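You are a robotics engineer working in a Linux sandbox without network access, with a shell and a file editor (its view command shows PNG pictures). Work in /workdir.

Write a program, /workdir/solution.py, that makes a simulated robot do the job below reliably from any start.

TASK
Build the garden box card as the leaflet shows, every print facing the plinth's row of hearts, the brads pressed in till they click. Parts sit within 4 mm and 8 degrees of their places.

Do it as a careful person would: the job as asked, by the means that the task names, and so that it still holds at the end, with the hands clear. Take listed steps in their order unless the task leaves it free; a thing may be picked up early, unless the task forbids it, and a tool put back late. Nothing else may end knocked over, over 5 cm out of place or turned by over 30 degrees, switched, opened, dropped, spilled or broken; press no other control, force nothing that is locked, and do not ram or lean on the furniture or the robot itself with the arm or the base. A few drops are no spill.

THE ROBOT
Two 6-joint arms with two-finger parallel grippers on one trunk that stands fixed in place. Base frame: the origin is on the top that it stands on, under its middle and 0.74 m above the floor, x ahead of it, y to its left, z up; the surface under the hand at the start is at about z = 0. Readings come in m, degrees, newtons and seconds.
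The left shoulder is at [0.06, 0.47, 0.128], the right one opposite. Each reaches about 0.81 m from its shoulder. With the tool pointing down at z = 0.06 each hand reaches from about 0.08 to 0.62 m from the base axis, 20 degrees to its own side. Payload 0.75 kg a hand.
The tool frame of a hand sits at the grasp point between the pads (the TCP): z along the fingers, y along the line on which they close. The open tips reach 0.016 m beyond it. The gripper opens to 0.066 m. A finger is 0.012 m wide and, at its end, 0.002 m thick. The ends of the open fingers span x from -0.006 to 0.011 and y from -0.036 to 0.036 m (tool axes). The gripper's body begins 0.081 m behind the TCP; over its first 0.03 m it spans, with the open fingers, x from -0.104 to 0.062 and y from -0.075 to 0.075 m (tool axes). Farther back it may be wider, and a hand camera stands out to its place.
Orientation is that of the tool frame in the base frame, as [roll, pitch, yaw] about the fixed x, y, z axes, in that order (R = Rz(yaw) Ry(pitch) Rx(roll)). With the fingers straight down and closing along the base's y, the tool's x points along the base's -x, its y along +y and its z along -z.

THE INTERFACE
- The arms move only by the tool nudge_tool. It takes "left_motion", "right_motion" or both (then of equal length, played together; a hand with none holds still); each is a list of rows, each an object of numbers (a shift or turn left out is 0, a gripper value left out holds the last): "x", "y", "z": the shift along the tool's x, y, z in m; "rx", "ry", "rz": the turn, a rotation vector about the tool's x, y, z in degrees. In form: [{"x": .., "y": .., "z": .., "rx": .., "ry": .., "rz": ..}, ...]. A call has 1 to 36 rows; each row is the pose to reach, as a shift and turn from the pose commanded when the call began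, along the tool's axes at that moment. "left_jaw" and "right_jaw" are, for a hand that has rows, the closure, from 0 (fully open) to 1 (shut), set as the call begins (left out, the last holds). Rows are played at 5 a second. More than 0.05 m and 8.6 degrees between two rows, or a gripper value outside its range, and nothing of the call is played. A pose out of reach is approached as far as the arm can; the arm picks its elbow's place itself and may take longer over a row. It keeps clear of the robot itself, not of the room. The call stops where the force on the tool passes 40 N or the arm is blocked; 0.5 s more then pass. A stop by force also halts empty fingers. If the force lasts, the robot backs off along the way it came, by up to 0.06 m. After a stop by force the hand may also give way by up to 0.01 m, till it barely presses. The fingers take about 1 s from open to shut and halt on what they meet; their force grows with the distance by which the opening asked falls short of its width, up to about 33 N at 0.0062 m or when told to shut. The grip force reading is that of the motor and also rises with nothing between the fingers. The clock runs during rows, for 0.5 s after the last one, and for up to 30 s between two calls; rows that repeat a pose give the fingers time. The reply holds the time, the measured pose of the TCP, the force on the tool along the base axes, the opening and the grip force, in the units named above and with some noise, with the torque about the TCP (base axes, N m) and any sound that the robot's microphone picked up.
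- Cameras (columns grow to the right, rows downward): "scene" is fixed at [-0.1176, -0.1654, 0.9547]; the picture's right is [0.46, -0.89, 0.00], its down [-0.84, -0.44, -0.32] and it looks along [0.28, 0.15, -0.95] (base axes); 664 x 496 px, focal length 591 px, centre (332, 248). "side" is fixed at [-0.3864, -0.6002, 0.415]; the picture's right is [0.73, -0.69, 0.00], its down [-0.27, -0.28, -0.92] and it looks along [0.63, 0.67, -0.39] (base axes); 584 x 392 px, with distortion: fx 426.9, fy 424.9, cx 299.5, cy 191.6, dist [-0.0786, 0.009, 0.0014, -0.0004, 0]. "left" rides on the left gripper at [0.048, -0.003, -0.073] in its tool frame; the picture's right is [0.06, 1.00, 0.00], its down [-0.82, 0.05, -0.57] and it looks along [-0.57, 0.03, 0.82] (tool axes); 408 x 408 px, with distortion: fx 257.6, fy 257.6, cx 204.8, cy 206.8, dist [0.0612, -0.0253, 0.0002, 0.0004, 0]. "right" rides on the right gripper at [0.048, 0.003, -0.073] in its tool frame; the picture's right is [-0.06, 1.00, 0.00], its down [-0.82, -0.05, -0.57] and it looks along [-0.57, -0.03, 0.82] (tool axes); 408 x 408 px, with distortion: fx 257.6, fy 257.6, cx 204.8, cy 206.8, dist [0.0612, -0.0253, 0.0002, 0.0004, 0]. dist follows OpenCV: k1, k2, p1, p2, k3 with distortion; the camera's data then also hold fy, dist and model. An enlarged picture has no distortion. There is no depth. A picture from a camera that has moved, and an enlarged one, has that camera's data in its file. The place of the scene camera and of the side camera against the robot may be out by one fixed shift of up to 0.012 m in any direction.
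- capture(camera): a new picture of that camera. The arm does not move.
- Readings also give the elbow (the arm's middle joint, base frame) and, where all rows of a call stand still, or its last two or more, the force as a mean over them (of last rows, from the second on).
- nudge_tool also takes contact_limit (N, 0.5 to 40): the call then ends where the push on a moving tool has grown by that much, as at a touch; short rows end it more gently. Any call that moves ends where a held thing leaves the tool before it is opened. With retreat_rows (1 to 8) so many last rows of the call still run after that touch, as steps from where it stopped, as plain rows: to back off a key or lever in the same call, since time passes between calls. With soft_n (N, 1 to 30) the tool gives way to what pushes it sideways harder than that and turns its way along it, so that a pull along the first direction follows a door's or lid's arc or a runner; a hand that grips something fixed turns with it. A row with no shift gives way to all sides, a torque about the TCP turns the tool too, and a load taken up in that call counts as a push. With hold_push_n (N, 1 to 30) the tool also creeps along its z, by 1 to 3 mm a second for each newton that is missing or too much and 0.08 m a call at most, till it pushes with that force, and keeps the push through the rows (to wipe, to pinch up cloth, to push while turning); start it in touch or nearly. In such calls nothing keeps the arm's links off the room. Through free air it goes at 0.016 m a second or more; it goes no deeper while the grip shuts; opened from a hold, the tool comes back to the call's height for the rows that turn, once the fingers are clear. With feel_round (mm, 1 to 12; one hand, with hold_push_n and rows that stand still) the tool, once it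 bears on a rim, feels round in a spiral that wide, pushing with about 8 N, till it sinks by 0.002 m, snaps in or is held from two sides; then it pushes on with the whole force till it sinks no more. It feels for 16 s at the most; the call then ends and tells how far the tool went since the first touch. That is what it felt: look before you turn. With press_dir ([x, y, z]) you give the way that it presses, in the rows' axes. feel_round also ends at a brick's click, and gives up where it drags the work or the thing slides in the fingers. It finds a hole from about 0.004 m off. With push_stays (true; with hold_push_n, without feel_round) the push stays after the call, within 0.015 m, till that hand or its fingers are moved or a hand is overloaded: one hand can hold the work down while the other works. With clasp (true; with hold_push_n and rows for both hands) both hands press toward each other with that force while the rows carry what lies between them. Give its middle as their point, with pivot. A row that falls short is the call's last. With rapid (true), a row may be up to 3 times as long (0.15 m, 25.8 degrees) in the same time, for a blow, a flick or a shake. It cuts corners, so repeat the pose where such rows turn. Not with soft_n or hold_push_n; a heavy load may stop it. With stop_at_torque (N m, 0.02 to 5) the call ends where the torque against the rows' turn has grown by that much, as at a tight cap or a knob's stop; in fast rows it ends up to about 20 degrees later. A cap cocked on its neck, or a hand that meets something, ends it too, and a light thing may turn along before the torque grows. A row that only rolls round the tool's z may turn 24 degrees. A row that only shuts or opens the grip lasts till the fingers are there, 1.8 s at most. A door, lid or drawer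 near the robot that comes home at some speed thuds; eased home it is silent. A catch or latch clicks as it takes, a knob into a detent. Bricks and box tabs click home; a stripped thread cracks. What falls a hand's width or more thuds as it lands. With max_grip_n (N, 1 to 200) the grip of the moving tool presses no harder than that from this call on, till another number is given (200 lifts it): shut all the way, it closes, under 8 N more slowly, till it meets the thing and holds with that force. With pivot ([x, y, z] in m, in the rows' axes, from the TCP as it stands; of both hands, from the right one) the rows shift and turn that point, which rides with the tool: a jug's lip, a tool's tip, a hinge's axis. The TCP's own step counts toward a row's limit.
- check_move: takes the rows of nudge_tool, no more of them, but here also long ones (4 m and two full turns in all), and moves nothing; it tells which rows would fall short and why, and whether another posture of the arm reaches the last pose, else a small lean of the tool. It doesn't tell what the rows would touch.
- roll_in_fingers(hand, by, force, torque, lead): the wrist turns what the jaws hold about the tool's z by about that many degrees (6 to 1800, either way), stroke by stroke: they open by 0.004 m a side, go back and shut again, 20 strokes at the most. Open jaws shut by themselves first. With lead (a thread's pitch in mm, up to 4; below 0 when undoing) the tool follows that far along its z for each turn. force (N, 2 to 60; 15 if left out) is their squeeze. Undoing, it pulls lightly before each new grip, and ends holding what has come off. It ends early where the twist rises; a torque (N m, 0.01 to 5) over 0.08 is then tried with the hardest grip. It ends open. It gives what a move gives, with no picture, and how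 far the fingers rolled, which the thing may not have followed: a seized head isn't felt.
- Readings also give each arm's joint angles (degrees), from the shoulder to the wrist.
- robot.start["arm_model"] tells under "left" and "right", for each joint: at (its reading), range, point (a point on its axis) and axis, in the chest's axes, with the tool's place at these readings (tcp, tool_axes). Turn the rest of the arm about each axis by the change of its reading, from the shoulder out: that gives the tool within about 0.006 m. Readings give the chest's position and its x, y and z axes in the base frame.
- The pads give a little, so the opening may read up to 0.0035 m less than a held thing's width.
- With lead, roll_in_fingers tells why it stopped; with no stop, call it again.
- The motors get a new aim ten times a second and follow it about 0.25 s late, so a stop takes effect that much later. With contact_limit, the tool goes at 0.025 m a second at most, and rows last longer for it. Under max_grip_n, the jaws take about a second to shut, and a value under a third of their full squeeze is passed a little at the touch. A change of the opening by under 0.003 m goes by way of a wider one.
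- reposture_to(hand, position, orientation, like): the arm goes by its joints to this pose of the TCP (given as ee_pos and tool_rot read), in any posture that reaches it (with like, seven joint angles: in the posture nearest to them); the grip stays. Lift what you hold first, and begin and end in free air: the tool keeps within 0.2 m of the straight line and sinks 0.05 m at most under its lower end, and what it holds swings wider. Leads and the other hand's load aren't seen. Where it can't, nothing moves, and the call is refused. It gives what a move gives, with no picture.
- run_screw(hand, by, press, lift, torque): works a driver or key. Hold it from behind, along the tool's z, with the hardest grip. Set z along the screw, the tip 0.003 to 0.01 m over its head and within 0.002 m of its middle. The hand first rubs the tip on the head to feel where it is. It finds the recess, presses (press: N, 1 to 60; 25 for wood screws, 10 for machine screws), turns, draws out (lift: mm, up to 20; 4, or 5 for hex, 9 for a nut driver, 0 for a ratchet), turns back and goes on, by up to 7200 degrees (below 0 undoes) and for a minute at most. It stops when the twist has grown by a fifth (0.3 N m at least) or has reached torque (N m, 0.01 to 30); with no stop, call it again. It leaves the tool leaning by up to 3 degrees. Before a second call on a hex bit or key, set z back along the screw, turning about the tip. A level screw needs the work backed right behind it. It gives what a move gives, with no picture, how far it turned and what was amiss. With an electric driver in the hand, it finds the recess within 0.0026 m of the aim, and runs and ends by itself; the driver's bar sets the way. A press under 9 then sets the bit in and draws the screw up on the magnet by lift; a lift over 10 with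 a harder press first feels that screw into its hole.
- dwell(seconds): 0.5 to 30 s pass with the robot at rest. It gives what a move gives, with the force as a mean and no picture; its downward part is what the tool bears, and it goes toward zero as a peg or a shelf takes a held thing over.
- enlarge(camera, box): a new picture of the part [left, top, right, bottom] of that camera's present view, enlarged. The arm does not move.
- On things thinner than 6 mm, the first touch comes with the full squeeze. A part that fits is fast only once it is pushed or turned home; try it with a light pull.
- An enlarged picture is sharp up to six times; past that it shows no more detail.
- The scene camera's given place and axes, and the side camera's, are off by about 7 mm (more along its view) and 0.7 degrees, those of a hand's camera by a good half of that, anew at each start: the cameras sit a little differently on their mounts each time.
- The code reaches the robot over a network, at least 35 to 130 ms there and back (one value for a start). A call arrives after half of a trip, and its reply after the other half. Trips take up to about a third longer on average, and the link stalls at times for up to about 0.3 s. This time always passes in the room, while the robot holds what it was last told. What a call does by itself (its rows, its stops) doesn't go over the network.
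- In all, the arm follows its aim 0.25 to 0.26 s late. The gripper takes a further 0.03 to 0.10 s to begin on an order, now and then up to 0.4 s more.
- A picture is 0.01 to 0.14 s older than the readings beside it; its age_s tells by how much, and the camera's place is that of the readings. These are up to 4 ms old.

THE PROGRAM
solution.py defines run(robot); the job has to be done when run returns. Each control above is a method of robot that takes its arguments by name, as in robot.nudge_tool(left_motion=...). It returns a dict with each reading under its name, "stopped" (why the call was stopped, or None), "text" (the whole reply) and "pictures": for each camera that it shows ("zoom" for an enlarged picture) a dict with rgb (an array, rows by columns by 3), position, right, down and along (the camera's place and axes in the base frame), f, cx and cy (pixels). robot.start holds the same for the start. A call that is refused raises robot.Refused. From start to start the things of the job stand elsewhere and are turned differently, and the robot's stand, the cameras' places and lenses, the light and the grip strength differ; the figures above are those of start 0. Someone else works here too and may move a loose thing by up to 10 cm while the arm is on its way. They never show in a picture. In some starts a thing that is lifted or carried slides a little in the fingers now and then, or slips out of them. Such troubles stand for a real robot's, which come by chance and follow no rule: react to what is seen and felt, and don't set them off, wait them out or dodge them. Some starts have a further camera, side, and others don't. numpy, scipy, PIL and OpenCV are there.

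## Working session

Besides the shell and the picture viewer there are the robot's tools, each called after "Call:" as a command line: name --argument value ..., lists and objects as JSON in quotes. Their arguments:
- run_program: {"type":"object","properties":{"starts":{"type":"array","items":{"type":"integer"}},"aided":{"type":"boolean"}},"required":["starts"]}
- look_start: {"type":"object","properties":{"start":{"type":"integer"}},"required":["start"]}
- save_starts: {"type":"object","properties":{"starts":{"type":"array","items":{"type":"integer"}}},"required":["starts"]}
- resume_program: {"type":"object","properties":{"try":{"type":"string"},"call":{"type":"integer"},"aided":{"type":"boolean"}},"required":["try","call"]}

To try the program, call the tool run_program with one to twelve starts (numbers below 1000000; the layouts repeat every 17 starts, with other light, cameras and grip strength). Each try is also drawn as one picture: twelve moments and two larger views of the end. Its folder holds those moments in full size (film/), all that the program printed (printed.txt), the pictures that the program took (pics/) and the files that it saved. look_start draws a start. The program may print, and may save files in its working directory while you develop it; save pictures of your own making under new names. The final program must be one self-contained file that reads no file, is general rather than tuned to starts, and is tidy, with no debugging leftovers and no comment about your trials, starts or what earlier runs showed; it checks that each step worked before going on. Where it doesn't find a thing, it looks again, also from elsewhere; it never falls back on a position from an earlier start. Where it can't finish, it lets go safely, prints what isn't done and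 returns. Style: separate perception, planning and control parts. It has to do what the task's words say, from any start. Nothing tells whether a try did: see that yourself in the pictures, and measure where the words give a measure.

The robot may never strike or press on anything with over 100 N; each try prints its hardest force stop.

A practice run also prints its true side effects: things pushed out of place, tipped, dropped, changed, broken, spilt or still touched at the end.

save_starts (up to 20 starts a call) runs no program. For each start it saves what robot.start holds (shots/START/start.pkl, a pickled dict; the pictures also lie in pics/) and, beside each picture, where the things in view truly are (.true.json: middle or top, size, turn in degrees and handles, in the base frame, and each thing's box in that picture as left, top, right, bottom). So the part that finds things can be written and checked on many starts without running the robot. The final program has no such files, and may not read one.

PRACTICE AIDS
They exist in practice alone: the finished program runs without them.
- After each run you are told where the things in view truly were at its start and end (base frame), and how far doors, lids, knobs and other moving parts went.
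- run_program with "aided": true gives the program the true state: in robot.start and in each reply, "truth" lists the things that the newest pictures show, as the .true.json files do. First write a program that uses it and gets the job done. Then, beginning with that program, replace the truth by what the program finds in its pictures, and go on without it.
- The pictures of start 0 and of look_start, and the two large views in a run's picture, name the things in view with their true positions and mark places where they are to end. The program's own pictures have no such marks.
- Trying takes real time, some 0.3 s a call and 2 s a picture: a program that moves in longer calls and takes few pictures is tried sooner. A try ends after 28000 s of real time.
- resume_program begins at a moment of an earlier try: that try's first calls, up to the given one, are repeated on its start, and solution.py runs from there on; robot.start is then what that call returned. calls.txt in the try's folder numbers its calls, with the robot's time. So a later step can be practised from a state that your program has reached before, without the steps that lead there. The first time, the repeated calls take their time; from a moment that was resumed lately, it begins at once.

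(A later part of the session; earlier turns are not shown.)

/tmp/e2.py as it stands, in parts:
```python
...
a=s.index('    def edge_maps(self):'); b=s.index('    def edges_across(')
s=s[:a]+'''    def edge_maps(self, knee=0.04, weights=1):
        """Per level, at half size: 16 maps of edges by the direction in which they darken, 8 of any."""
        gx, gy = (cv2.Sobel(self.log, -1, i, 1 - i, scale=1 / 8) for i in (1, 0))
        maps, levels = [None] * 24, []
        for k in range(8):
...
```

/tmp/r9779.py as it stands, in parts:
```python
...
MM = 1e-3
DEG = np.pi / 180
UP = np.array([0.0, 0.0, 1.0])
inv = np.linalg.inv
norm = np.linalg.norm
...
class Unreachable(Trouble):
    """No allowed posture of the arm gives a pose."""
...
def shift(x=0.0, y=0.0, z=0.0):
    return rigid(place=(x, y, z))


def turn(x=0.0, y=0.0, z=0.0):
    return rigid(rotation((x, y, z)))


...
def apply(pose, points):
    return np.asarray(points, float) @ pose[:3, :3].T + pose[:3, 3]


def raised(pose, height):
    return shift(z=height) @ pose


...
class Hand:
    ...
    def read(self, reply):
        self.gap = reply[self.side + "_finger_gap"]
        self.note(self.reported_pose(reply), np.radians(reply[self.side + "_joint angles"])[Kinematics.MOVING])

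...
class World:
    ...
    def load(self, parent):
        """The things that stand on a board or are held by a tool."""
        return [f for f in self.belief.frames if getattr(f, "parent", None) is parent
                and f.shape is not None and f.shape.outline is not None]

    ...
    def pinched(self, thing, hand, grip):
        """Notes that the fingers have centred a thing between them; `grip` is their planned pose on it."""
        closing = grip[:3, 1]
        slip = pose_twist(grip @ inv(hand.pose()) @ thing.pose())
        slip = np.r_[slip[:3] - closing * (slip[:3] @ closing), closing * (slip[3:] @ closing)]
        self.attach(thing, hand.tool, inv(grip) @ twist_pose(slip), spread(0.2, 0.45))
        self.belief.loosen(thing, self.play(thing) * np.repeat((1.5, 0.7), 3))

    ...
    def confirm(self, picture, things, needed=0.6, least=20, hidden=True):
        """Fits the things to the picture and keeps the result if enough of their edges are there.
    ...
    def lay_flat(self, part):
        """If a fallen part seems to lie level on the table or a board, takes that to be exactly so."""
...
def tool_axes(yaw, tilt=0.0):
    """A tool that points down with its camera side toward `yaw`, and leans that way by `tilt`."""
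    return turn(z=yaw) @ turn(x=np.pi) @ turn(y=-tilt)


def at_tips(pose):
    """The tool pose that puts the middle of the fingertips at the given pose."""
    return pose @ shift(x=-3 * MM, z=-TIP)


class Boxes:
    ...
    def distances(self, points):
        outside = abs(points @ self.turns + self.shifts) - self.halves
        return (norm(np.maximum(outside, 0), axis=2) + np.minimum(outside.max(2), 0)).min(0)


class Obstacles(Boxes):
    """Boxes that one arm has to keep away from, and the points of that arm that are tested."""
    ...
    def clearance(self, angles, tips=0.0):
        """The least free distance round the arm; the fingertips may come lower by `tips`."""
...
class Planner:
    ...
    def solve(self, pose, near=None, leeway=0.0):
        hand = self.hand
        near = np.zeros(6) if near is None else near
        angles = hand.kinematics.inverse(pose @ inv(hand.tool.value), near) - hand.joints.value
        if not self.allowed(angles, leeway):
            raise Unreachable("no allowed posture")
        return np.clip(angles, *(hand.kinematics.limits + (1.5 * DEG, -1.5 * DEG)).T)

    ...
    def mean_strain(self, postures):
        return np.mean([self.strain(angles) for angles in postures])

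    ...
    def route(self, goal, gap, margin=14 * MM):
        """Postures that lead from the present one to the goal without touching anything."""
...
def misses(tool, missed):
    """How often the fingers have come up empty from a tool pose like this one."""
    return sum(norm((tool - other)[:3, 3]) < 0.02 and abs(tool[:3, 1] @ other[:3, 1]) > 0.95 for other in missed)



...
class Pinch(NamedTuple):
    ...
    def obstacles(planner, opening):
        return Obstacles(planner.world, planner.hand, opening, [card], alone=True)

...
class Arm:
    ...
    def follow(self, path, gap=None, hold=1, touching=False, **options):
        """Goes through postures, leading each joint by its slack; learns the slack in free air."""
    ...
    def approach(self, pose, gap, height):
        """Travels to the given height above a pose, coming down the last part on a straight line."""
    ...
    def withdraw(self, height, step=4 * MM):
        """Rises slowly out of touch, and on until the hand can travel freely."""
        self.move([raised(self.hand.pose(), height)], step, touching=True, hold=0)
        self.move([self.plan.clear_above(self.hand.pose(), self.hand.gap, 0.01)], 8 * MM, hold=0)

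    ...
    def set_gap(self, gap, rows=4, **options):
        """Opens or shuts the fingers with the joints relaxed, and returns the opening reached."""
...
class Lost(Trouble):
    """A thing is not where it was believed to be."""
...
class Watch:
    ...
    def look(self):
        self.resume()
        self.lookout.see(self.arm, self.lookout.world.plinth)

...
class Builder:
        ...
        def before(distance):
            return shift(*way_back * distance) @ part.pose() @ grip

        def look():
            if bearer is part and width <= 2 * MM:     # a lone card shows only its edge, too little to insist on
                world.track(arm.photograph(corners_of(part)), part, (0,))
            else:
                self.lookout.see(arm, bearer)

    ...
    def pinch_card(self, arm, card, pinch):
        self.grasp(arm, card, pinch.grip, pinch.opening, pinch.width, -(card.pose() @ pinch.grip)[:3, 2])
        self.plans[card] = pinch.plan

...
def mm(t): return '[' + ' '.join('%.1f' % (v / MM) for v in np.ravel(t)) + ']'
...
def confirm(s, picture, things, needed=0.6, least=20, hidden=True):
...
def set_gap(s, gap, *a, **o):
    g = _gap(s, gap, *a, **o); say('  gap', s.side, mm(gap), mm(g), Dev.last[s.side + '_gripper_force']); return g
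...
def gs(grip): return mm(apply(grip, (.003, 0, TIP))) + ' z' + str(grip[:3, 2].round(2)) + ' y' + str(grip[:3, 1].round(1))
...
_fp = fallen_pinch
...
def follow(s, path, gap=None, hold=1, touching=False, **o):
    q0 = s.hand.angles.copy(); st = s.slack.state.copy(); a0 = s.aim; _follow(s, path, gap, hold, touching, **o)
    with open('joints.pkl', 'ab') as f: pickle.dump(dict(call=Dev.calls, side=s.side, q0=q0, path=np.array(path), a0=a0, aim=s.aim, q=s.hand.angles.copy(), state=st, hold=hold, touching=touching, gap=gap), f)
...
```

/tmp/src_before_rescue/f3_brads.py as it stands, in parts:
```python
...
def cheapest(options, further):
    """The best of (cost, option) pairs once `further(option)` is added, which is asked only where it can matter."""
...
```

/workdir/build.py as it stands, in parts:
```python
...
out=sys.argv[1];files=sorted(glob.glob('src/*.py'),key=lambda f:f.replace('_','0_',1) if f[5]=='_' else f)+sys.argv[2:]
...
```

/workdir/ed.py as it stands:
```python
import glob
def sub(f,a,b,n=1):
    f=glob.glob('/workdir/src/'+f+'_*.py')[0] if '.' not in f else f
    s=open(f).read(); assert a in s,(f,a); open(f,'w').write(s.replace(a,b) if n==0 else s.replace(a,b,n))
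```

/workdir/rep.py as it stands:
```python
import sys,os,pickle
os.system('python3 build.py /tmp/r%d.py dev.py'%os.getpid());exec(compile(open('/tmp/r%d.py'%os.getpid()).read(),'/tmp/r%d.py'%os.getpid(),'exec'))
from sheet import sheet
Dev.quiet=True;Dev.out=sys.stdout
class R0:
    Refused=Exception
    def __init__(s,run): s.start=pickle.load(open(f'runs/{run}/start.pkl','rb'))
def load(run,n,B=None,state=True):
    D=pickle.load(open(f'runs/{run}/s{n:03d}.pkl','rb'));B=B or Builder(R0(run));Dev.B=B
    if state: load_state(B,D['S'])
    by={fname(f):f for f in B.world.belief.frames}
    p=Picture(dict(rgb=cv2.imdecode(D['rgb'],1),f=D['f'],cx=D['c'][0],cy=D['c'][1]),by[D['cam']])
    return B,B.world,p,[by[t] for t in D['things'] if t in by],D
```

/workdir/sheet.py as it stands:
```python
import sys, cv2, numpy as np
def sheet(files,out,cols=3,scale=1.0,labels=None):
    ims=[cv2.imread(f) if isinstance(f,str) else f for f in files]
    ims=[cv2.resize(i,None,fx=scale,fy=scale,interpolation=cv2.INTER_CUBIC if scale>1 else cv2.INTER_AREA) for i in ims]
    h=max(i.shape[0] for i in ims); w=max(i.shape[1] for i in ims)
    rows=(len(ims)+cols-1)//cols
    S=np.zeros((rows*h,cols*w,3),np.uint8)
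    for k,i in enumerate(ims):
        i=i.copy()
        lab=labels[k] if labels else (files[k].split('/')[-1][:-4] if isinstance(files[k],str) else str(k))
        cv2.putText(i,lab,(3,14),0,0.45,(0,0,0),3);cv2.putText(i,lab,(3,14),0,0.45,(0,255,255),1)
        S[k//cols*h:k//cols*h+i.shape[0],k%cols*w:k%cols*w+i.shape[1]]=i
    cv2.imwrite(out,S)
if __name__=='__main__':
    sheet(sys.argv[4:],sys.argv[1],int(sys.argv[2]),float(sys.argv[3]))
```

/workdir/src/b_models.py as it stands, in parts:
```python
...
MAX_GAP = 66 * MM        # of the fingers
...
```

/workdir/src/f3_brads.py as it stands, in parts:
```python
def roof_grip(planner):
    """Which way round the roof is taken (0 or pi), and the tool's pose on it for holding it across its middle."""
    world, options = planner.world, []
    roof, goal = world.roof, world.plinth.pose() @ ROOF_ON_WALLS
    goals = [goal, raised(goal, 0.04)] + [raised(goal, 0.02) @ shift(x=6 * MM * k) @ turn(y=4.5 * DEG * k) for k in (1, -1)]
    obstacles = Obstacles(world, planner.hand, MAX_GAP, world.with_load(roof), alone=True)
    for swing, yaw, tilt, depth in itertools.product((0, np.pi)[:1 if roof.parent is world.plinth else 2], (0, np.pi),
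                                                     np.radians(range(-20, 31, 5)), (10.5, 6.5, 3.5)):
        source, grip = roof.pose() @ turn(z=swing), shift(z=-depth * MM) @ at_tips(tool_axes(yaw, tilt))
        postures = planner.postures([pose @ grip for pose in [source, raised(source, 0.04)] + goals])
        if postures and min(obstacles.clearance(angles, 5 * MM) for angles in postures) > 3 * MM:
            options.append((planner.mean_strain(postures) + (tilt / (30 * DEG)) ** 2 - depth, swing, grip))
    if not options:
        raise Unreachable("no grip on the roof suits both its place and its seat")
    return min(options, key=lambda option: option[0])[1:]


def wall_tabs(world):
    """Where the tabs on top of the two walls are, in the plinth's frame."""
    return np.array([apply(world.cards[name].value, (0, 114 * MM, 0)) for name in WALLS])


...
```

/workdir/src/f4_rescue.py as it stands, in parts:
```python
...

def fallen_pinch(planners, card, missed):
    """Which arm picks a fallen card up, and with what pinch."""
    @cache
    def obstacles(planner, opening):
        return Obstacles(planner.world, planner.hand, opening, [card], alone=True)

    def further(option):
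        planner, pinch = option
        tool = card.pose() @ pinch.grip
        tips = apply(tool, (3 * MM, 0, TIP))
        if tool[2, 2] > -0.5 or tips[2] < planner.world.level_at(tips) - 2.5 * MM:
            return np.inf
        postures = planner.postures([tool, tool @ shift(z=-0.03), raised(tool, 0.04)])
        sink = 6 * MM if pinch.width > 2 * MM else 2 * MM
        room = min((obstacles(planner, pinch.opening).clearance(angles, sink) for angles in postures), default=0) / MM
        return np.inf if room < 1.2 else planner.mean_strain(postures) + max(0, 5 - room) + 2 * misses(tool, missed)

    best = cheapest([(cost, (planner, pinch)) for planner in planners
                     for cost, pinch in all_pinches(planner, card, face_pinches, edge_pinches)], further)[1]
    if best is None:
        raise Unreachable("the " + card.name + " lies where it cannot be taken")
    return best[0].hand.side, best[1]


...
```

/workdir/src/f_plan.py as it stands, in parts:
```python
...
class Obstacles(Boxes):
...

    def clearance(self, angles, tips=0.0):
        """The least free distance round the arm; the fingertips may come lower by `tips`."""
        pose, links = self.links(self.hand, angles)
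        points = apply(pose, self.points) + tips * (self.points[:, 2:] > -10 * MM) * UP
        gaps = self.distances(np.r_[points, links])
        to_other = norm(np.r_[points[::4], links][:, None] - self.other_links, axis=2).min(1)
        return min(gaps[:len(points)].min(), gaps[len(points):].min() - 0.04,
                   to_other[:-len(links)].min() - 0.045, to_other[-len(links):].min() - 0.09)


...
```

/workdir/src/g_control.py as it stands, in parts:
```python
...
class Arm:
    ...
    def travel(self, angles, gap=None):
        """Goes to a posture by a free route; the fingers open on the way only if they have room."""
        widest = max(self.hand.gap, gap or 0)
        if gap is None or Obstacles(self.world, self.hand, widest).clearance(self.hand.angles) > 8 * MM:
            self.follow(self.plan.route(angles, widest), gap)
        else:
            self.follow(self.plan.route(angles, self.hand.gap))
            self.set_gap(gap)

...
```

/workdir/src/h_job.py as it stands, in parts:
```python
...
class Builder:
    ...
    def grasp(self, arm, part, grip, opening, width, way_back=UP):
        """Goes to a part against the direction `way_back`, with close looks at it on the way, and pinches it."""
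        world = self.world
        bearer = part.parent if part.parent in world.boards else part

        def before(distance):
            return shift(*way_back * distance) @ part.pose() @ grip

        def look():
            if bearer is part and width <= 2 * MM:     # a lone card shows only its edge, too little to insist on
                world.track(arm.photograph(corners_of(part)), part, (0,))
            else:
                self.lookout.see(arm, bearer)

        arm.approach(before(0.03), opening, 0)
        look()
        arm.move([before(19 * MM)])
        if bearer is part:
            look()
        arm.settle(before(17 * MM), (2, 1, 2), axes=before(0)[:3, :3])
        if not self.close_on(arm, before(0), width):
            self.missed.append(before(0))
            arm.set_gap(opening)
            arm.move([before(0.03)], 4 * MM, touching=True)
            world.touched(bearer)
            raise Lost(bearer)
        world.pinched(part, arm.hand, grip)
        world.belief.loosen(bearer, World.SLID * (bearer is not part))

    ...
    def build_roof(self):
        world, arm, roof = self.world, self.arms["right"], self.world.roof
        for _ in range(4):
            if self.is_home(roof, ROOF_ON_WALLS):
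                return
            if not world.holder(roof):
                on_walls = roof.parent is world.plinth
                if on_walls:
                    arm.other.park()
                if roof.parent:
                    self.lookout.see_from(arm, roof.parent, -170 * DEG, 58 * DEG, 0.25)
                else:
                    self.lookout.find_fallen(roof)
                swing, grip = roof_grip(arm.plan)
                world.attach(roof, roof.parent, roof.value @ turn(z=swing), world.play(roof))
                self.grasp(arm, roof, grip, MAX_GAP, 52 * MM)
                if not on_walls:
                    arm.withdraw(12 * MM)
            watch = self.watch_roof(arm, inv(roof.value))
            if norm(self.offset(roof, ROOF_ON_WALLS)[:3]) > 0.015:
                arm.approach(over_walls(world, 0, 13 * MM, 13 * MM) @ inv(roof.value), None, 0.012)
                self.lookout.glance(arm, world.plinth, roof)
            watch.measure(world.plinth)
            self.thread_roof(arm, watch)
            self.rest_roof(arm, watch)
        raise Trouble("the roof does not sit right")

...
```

View /workdir/v/a.png

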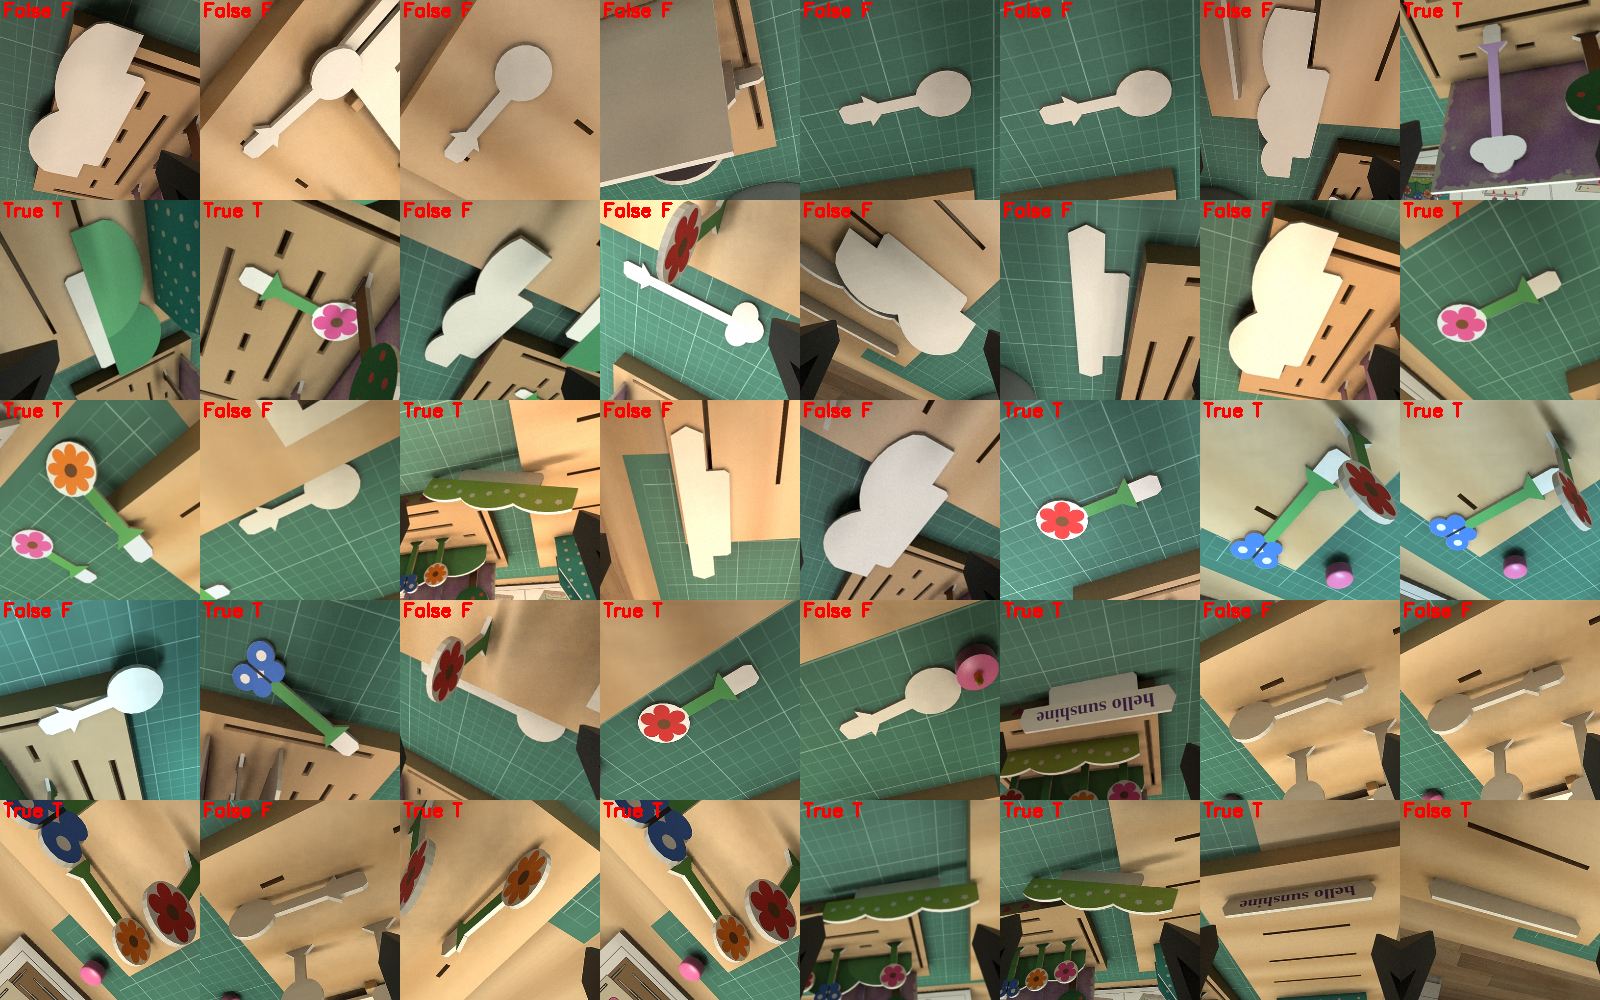

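```bash
cd /workdir && sed -i '/^from scipy.spatial import cKDTree/d' src/a_geometry.py; for s in 45 40 39; do echo "## $s"; grep -E "DROPPED|  fallen|  pinch|handover|BACKOFF|LOST|STOPPED|^<run|^    (arm|self|giver|goal)\.[a-z_]*\(" runs/026_start$s/log.txt | grep -vE "insist|look_for" | cut -c1-200 | head -24; done; python3 - <<'EOF'
import pickle,numpy as np
f=open('/workdir/runs/026_start45/joints.pkl','rb')
try:
  while 1:
    d=pickle.load(f)
    if 329<=d['call']<=334: print(d['call'],d['side'],len(d['path']),np.degrees(d['q0']).round(),np.degrees(d['path'][-1]).round(),np.degrees(d['q']).round())
except EOFError: pass
EOF
sed -n 331,335p runs/026_start45/calls.txt | cut -c1-300
```

```text
## 45
 252 BACKOFF right True ['orange flower']
 253 STOPPED stopped in row 2 (right hand): the held thing left the tool; the commanded pose is now the measured one
 253 BACKOFF right True []
 330   fallen orange flower [243.1 -221.5 27.7] up [0.05 1.   0.07] normal [-1.    0.05 -0.  ] [([0.246, -0.198, 0.032], -93.0, 86)] [244.2 -197.6 29.5]
 330   pinch right [0.0 41.0 0.0] z[-0.64 -0.77  0.  ] y[0. 0. 1.] [2.0] True 2.2s
 332 STOPPED stopped in row 8 (right hand): the force on the tool passed its limit at 50 N (the readings are from after the stop); the commanded pose is now the measured one
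 332 BACKOFF right False []
 408   fallen orange flower [242.9 -221.4 27.7] up [0.04 1.   0.06] normal [-1.    0.04 -0.01] [([0.246, -0.198, 0.032], -93.0, 86)] [243.8 -197.5 29.2]
 408   pinch right [-6.0 -5.4 0.0] z[-1.  0.  0.] y[0. 0. 1.] [2.0] False 1.9s
    self.travel(angles, gap)
    self.follow(self.plan.route(angles, widest), gap)
<run_path>.Unreachable: something is in the way at the goal
    self.take_card(card) if card.parent else self.pick_up(card)
    self.pinch_card(arm, card, pinch)
    self.grasp(arm, card, pinch.grip, pinch.opening, pinch.width, -(card.pose() @ pinch.grip)[:3, 2])
    arm.approach(before(0.03), opening, 0)
    self.travel(angles, gap)
    self.follow(self.plan.route(angles, widest), gap)
<run_path>.Unreachable: something is in the way at the goal
 498 DROPPED meadow 5 9 [121.7 97.6 57.1]
 498 BACKOFF left True ['meadow']
 515   fallen meadow [114.3 125.9 15.5] up [ 0.   -0.06  1.  ] normal [-1.   -0.02  0.  ] [([0.119, 0.126, 0.024], -89.0, 4)] [114.3 125.4 23.0]
 515   pinch left [-16.0 16.6 0.0] z[ 0.17 -0.98 -0.  ] y[ 0.  0. -1.] [2.0] True 9.3s
 648 DROPPED roof 26 39 [165.4 -54.0 180.6]
## 40
 155 DROPPED sun 2 9 [234.9 -89.2 62.2]
 155 BACKOFF right True ['sun']
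 172   fallen sun [219.9 -134.1 1.0] up [-1.   -0.06 -0.  ] normal [ 0.  0. -1.] [([0.183, -0.136, 0.001], -86.0, 90)] [178.5 -136.4 1.0]
 172   pinch right [0.0 43.0 2.0] z[-0.  0.  1.] y[-1. -0. -0.] [7.0] False 4.9s
    self.travel(angles, gap)
    self.follow(self.plan.route(angles, widest), gap)
<run_path>.Unreachable: something is in the way at the goal
    self.take_card(card) if card.parent else self.pick_up(card)
    self.pinch_card(arm, card, pinch)
    self.grasp(arm, card, pinch.grip, pinch.opening, pinch.width, -(card.pose() @ pinch.grip)[:3, 2])
    arm.approach(before(0.03), opening, 0)
    self.travel(angles, gap)
    self.follow(self.plan.route(angles, widest), gap)
<run_path>.Unreachable: something is in the way at the goal
 564 DROPPED brad 1 0 23 [306.3 -188.5 52.3]
 564 BACKOFF right True ['brad 1']
 653 DROPPED brad 3 10 22 [247.4 -169.7 114.6]
 653 BACKOFF right True ['brad 3']
<run_path>.Trouble: out of place: sun
<run_path>.Trouble: out of place: sun
## 39
 307 DROPPED butterfly 12 14 [148.7 44.9 49.7]
 307 BACKOFF right True ['butterfly']
 325   fallen butterfly [164.5 -23.8 20.1] up [ 0.9  -0.34 -0.28] normal [ 0.24 -0.14  0.96] [([0.185, -0.033, 0.013], -112.0, 106)] [188.3 -32.9 12.8]
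 325   pinch left [0.0 -13.0 -5.0] z[ 0.    0.21 -0.98] y[ 1. -0.  0.] [12.0] False 4.1s
 338   handover to right [0.0 41.9 0.0] z[-0.17 -0.98  0.  ] y[0. 0. 1.] True [ 62. -10. 112.  37.  36. 133.] 0.5s
 579 DROPPED roof 16 17 [181.6 62.3 150.4]
 579 BACKOFF right True ['roof']
<run_path>.Unreachable: no grip on the roof suits both its place and its seat
<run_path>.Unreachable: no grip on the roof suits both its place and its seat
331 right 18 [  37.    8.  103.   19.   82. -127.] [ 67.  33.  68. -16. 123. -24.] [ 67.  33.  68. -17. 123. -24.]
334 right 6 [ 65.  33.  72. -15. 115. -23.] [ 65.  32.  70. -16. 118. -24.] [ 65.  33.  69. -16. 118. -24.]
331 613.1 s nudge_tool
332 615.2 s nudge_tool
333 616.0 s reposture_to
334 617.7 s nudge_tool
335 618.7 s nudge_tool
```

```bash
cd /workdir && cat > why.py <<'EOF'
exec(open('rep.py').read())
def why(o,q):
    pose,links=o.links(o.hand,q);P=np.r_[apply(pose,o.points),links];out=abs(P@o.turns+o.shifts)-o.halves;D=norm(np.maximum(out,0),axis=2)+np.minimum(out.max(2),0);D[:,-7:]-=.04
    r=[]
    for b in np.argsort(D.min(1))[:3]:
        p=D[b].argmin(); r.append(f'box {b} {(o.halves[b,0]*2e3).round()} d {D[b,p]*1e3:.1f} at {P[p].round(3)} tool {(apply(inv(pose),P[p])*1e3).round()}')
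    return '\n   '.join(r)
EOF
cat > /tmp/t.py <<'EOF'
exec(open('why.py').read())
B,W,p,things,D=load('026_start45',148); W.confirm(p,things); a=B.arms['right']; c=W.cards['orange flower']
o=Obstacles(W,a.hand,.016,[c])
print(np.degrees(a.hand.kinematics.limits).round().tolist())
for q in ([67,33,68,-17,123,-24],): print(why(o,np.radians(q)))
side,pinch=_fp([x.plan for x in B.arms.values()],c,[]); tool=c.pose()@pinch.grip
for d in (.03,.019,0): q=a.plan.solve(tool@shift(z=-d)); print(d,np.degrees(q).round(),why(o,q))
import re
n=int(re.findall(r'see (\d+) \w+ -> sun OK',open('runs/026_start40/log.txt').read().split('fallen sun')[0])[-1])
B,W,p,things,D=load('026_start40',n); W.confirm(p,things); a=B.arms['right']; c=W.cards['sun']; W.lay_flat(c)
side,pinch=_fp([x.plan for x in B.arms.values()],c,[]); tool=c.pose()@pinch.grip; o=Obstacles(W,a.hand,pinch.opening)
for h in (0,.03,.04,.05,.07,.1): q=a.plan.solve(raised(tool,h)); print(h,np.degrees(q).round(),why(o,q).split('\n')[0])
EOF
python3 /tmp/t.py 2>&1 | grep -v "  see" | cut -c1-170; grep -n "def hand_hulls" -A28 src/b_models.py
```

```text
[[-175.0, 175.0], [-104.0, 70.0], [2.0, 178.0], [-175.0, 175.0], [-105.0, 126.0], [-175.0, 175.0]]
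box 30 [132. 118.   2.] d 17.6 at [ 0.249 -0.016  0.135] tool [-100.    5.  -84.]
   box 37 [ 34. 111.   2.] d 26.4 at [ 0.23  -0.015  0.135] tool [-100.   24.  -84.]
   box 39 [ 36. 103.   2.] d 51.3 at [0.231 0.012 0.147] tool [-110.   24. -112.]
0.03 [ 67.  38.  76. -15. 110. -20.] box 30 [132. 118.   2.] d 2.6 at [0.248 0.003 0.1  ] tool [ -75.    5. -133.]
   box 37 [ 34. 111.   2.] d 7.0 at [0.229 0.004 0.056] tool [-107.   24. -103.]
   box 29 [132.  64.   2.] d 27.0 at [ 0.229 -0.007  0.069] tool [ -90.   24. -104.]
0.019 [ 67.  38.  79. -15. 108. -19.] box 30 [132. 118.   2.] d 2.2 at [ 0.248 -0.005  0.092] tool [ -75.    5. -133.]
   box 37 [ 34. 111.   2.] d 7.0 at [0.229 0.005 0.053] tool [-110.   24. -112.]
   box 33 [216. 264.  18.] d 21.9 at [ 0.236 -0.163  0.04 ] tool [-2.  9. 17.]
0 [ 66.  37.  83. -15. 104. -19.] box 30 [132. 118.   2.] d 4.1 at [ 0.248 -0.009  0.039] tool [-110.    5. -112.]
   box 33 [216. 264.  18.] d 8.6 at [ 0.236 -0.177  0.027] tool [-2.  9. 17.]
   box 37 [ 34. 111.   2.] d 9.5 at [ 0.229 -0.008  0.039] tool [-110.   24. -112.]
0 [ 71.  13. 117.   1.  47.  65.] box 0 [2000. 2000. 1000.] d -0.9 at [ 0.173 -0.146 -0.001] tool [  8. -10.  17.]
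0.03 [ 71.   9. 115.   1.  53.  65.] box 34 [27. 66.  2.] d 6.7 at [ 0.182 -0.172  0.079] tool [  1. -36. -33.]
0.04 [ 71.   8. 114.   1.  55.  65.] box 34 [27. 66.  2.] d 13.7 at [ 0.195 -0.16   0.069] tool [-13. -25. -13.]
0.05 [ 71.   7. 113.   1.  57.  65.] box 34 [27. 66.  2.] d 15.0 at [ 0.191 -0.155  0.069] tool [-10. -20.  -3.]
0.07 [ 71.   6. 112.   1.  60.  65.] box 34 [27. 66.  2.] d 19.8 at [ 0.187 -0.151  0.079] tool [ -6. -15.   7.]
0.1 [ 71.   3. 108.   1.  66.  65.] box 34 [27. 66.  2.] d 35.6 at [ 0.183 -0.146  0.099] tool [ -2. -10.  17.]
274:def hand_hulls(gap):
275-    """Convex pieces of a hand in its tool frame: two fingers, rail, camera, bracket and wrist."""
276-    fingers = [np.vstack([finger_corners(gap, sign, back) for back in (0, 50, 62, 86)]) for sign in (1, -1)]
277-    bracket = np.array([(x, y, z) for x, z in ((-30, -108), (-30, -130), (-75, -133), (-110, -112), (-100, -84))
278-                        for y in (-24, 24)], float)
279-    pieces = fingers + [block((-30, 24), (-77, 77), (-67, -92)), block((22, 64), (-10, 10), (-68, -90)), bracket,
280-                        block((-36, 24), (-32, 32), (-92, -200))]
281-    return [piece * MM for piece in pieces]
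282-
283-
284-
285-
286-def hand_slices(gap):
287-    """The same with each finger in short pieces, so that their boxes fit it closely."""
288-    cuts = (0, 12, 26, 42, 62, 86)
289-    return [np.r_[finger_corners(gap, sign, a), finger_corners(gap, sign, b)] * MM
290-            for sign in (1, -1) for a, b in zip(cuts, cuts[1:])] + hand_hulls(gap)[2:]
```

```bash
cd /workdir && cat > /tmp/e.py <<'EOF'
from ed import sub
sub('g','''        """Goes to a posture by a free route; the fingers open on the way only if they have room."""
        widest = max(self.hand.gap, gap or 0)
        if gap is None or Obstacles(self.world, self.hand, widest).clearance(self.hand.angles) > 8 * MM:
            self.follow(self.plan.route(angles, widest), gap)
        else:
''','''        """Goes to a posture by a free route; the fingers move on the way only if they have room at both ends."""
        widest = max(self.hand.gap, gap or 0)
        if gap is None or min(map(Obstacles(self.world, self.hand, widest).clearance, (self.hand.angles, angles))) > 8 * MM:
            self.follow(self.plan.route(angles, widest), gap)
        elif gap < widest:
            self.follow(self.plan.route(angles, self.set_gap(gap)))
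        else:
''')
sub('f','''    def clearance(self, angles, tips=0.0):
        """The least free distance round the arm; the fingertips may come lower by `tips`."""
        pose, links = self.links(self.hand, angles)
        points = apply(pose, self.points) + tips * (self.points[:, 2:] > -10 * MM) * UP
        gaps = self.distances(np.r_[points, links])
        to_other = norm(np.r_[points[::4], links][:, None] - self.other_links, axis=2).min(1)
        return min(gaps[:len(points)].min(), gaps[len(points):].min() - 0.04,
''','''    def clearance(self, angles, tips=0.0):
        """The least free distance round the arm. With `tips`, the fingertips may come so much lower, and the
        hand's body has to keep so much farther off."""
        pose, links = self.links(self.hand, angles)
        points = apply(pose, self.points) + tips * (self.points[:, 2:] > -10 * MM) * UP
        gaps = self.distances(np.r_[points, links])
        to_other = norm(np.r_[points[::4], links][:, None] - self.other_links, axis=2).min(1)
        return min((gaps[:len(points)] - tips * (self.points[:, 2] < -70 * MM)).min(), gaps[len(points):].min() - 0.04,
''')
sub('f4','''        postures = planner.postures([tool, tool @ shift(z=-0.03), raised(tool, 0.04)])
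        sink = 6 * MM if pinch.width > 2 * MM else 2 * MM
''','''        postures = planner.postures([raised(tool @ shift(z=-back), up) for back, up in WAY_IN_AND_OUT])
        sink = 6 * MM if pinch.width > 2 * MM else 4 * MM
''')
sub('f4','''def fallen_pinch(''','''WAY_IN_AND_OUT = ((0, 0), (0.03, 0), (0.03, 0.025), (0.03, 0.05), (0, 0.02), (0, 0.045))     # how far back and up


def fallen_pinch(''')
sub('h','''        arm.approach(before(0.03), opening, 0)
        look()
''','''        self.missed.append(before(0))
        arm.approach(before(0.03), opening, 0)
        look()
''')
sub('h','''            self.missed.append(before(0))
            arm.set_gap(opening)
''','''            arm.set_gap(opening)
''')
sub('h','''        world.pinched(part, arm.hand, grip)
''','''        self.missed.pop()
        world.pinched(part, arm.hand, grip)
''')
sub('h','''        self.pinch_card(arm, card, pinch)
        arm.withdraw(30 * MM)
''','''        try:
            self.pinch_card(arm, card, pinch)
        except Unreachable:
            raise Lost(card) from None
        arm.withdraw(30 * MM)
''')
sub('f3','''    """Which way round the roof is taken (0 or pi), and the tool's pose on it for holding it across its middle."""
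    world, options = planner.world, []
''','''    """Which way round the roof is taken (0 or pi), and the tool's pose on it for holding it by its long edges."""
    world = planner.world
''')
s=open('src/f3_brads.py').read()
a=s.index('    for swing, yaw, tilt, depth in itertools.product((0, np.pi)[:1 if roof'); b=s.index('def wall_tabs')
s=s[:a]+'''    swings = (0,) if roof.parent is world.plinth else (0, np.pi)
    options = [((tilt / 30) ** 2 + (10.5 - depth) + abs(along) / 4,
                (swing, shift(along * MM, 0, -depth * MM) @ at_tips(tool_axes(yaw, tilt * DEG))))
               for swing, yaw, tilt, depth, along in itertools.product(
                   swings, (0, np.pi), range(-30, 41, 5), (10.5, 6.5, 3.5), (0, 20, -20, 40, -40))]

    def further(option):
        source, grip = roof.pose() @ turn(z=option[0]), option[1]
        postures = planner.postures([pose @ grip for pose in [source, raised(source, 0.04)] + goals])
        if min((obstacles.clearance(angles, 5 * MM) for angles in postures), default=0) < 3 * MM:
            return np.inf
        return planner.mean_strain(postures) + 2 * misses(source @ grip, missed)

    best = cheapest(options, further, 0)[1]
    if best is None:
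        raise Unreachable("no grip on the roof suits both its place and its seat")
    return best


'''+s[b:]
s=s.replace('def roof_grip(planner):','def roof_grip(planner, missed):')
open('src/f3_brads.py','w').write(s)
sub('h','roof_grip(arm.plan)','roof_grip(arm.plan, self.missed)')
EOF
PYTHONPATH=. python3 /tmp/e.py; cat > /tmp/t.py <<'EOF'
exec(open('why.py').read())
import re
for run in('026_start45','026_start39','026_start44','026_start34','026_start38'):
    t=open(f'runs/{run}/log.txt').read()
    n=int(re.findall(r'see (\d+) \w+ -> roof OK',t.split('DROPPED roof')[1])[1])
    B,W,p,things,D=load(run,n); W.confirm(p,things); a=B.arms['right']; W.lay_flat(W.roof); P=W.roof.pose()
    print(run,n,mm(P[:3,3]),P[:3,0].round(2),P[:3,2].round(2)); t0=time.time()
    for a in B.arms.values():
        try: sw,g=roof_grip(a.plan,[]); print('  ',a.side,round(sw),gs(g),'%.1fs'%(time.time()-t0))
        except Unreachable as e:
            print('  ',a.side,'none'); o=Obstacles(W,a.hand,MAX_GAP,[W.roof],alone=True)
            for yaw in(0,np.pi):
                for q in a.plan.postures([P@shift(z=-.0035)@at_tips(tool_axes(yaw,0))]): print('     ',np.degrees(q).round(),why(o,q).split('\n')[0])
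EOF
python3 /tmp/t.py 2>&1 | grep -v "  see" | cut -c1-170; grep -n "def roof_shape" -A12 src/b_models.py
```

```text
026_start45 313 [183.3 -95.1 13.2] [0.87 0.5  0.  ] [ 0.21 -0.37  0.91]
   left none
   right none
      [ 60.  12. 120.  35.  41.   5.] box 0 [2000. 2000. 1000.] d -4.5 at [ 0.194 -0.123 -0.004] tool [  8. -34.  17.]
026_start39 225 [190.0 61.6 90.7] [-0.04 -0.83  0.55] [0.47 0.47 0.74]
   left none
      [ 55.  13. 108.  45.  61. 104.] box 30 [132. 118.   2.] d -0.9 at [0.237 0.048 0.092] tool [ 14. -45.  -3.]
      [ 55.  13. 107.  45.  61. -75.] box 30 [132. 118.   2.] d -0.9 at [0.237 0.066 0.081] tool [14. 44. -3.]
   right none
026_start44 241 [119.9 -184.5 27.9] [-0.44  0.89 -0.12] [-0.    0.14  0.99]
   left 3 [0.0 0.0 -6.5] z[ 0.34  0.   -0.94] y[0. 1. 0.] 1.0s
   right 3 [0.0 0.0 -6.5] z[-0.34 -0.   -0.94] y[ 0. -1.  0.] 2.1s
026_start34 266 [110.5 -181.5 26.1] [ 0.53 -0.84  0.12] [-0.01  0.14  0.99]
   left 0 [0.0 0.0 -3.5] z[ 0.42  0.   -0.91] y[0. 1. 0.] 2.2s
   right 0 [0.0 0.0 -6.5] z[-0.09 -0.   -1.  ] y[ 0. -1.  0.] 5.3s
026_start38 350 [134.7 -156.9 22.1] [-0.83  0.56 -0.  ] [-0.  0.  1.]
   left 3 [-20.0 0.0 -3.5] z[ 0.26 -0.   -0.97] y[ 0. -1.  0.] 3.2s
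   right 0 [0.0 0.0 -3.5] z[-0.17 -0.   -0.98] y[ 0. -1.  0.] 7.0s
196:def roof_shape():
197-    shape = board(168, 52, 3, 4)
198-    for x in (-74, 74):
199-        shape.add_rim(rectangle(x, 0, 4, 29.4), 0, hole=True, spacing=2.5)
200-    for x in BRAD_HOLES:
201-        shape.add_rim(rectangle(x / MM, 0, 4.4, 4.4), 0, hole=True, spacing=2.2)
202-    return shape
203-
204-
205-# Radius and height of a brad's rings, from the pin's tip to the top of the head.
206-BRAD_RINGS = np.array([(0, -8), (0.8, -8), (1.7, -4.5), (1.7, 0), (9, 0), (9, 7.5), (5.8, 10), (0, 10)])
207-PIN = 8 * MM
208-
```

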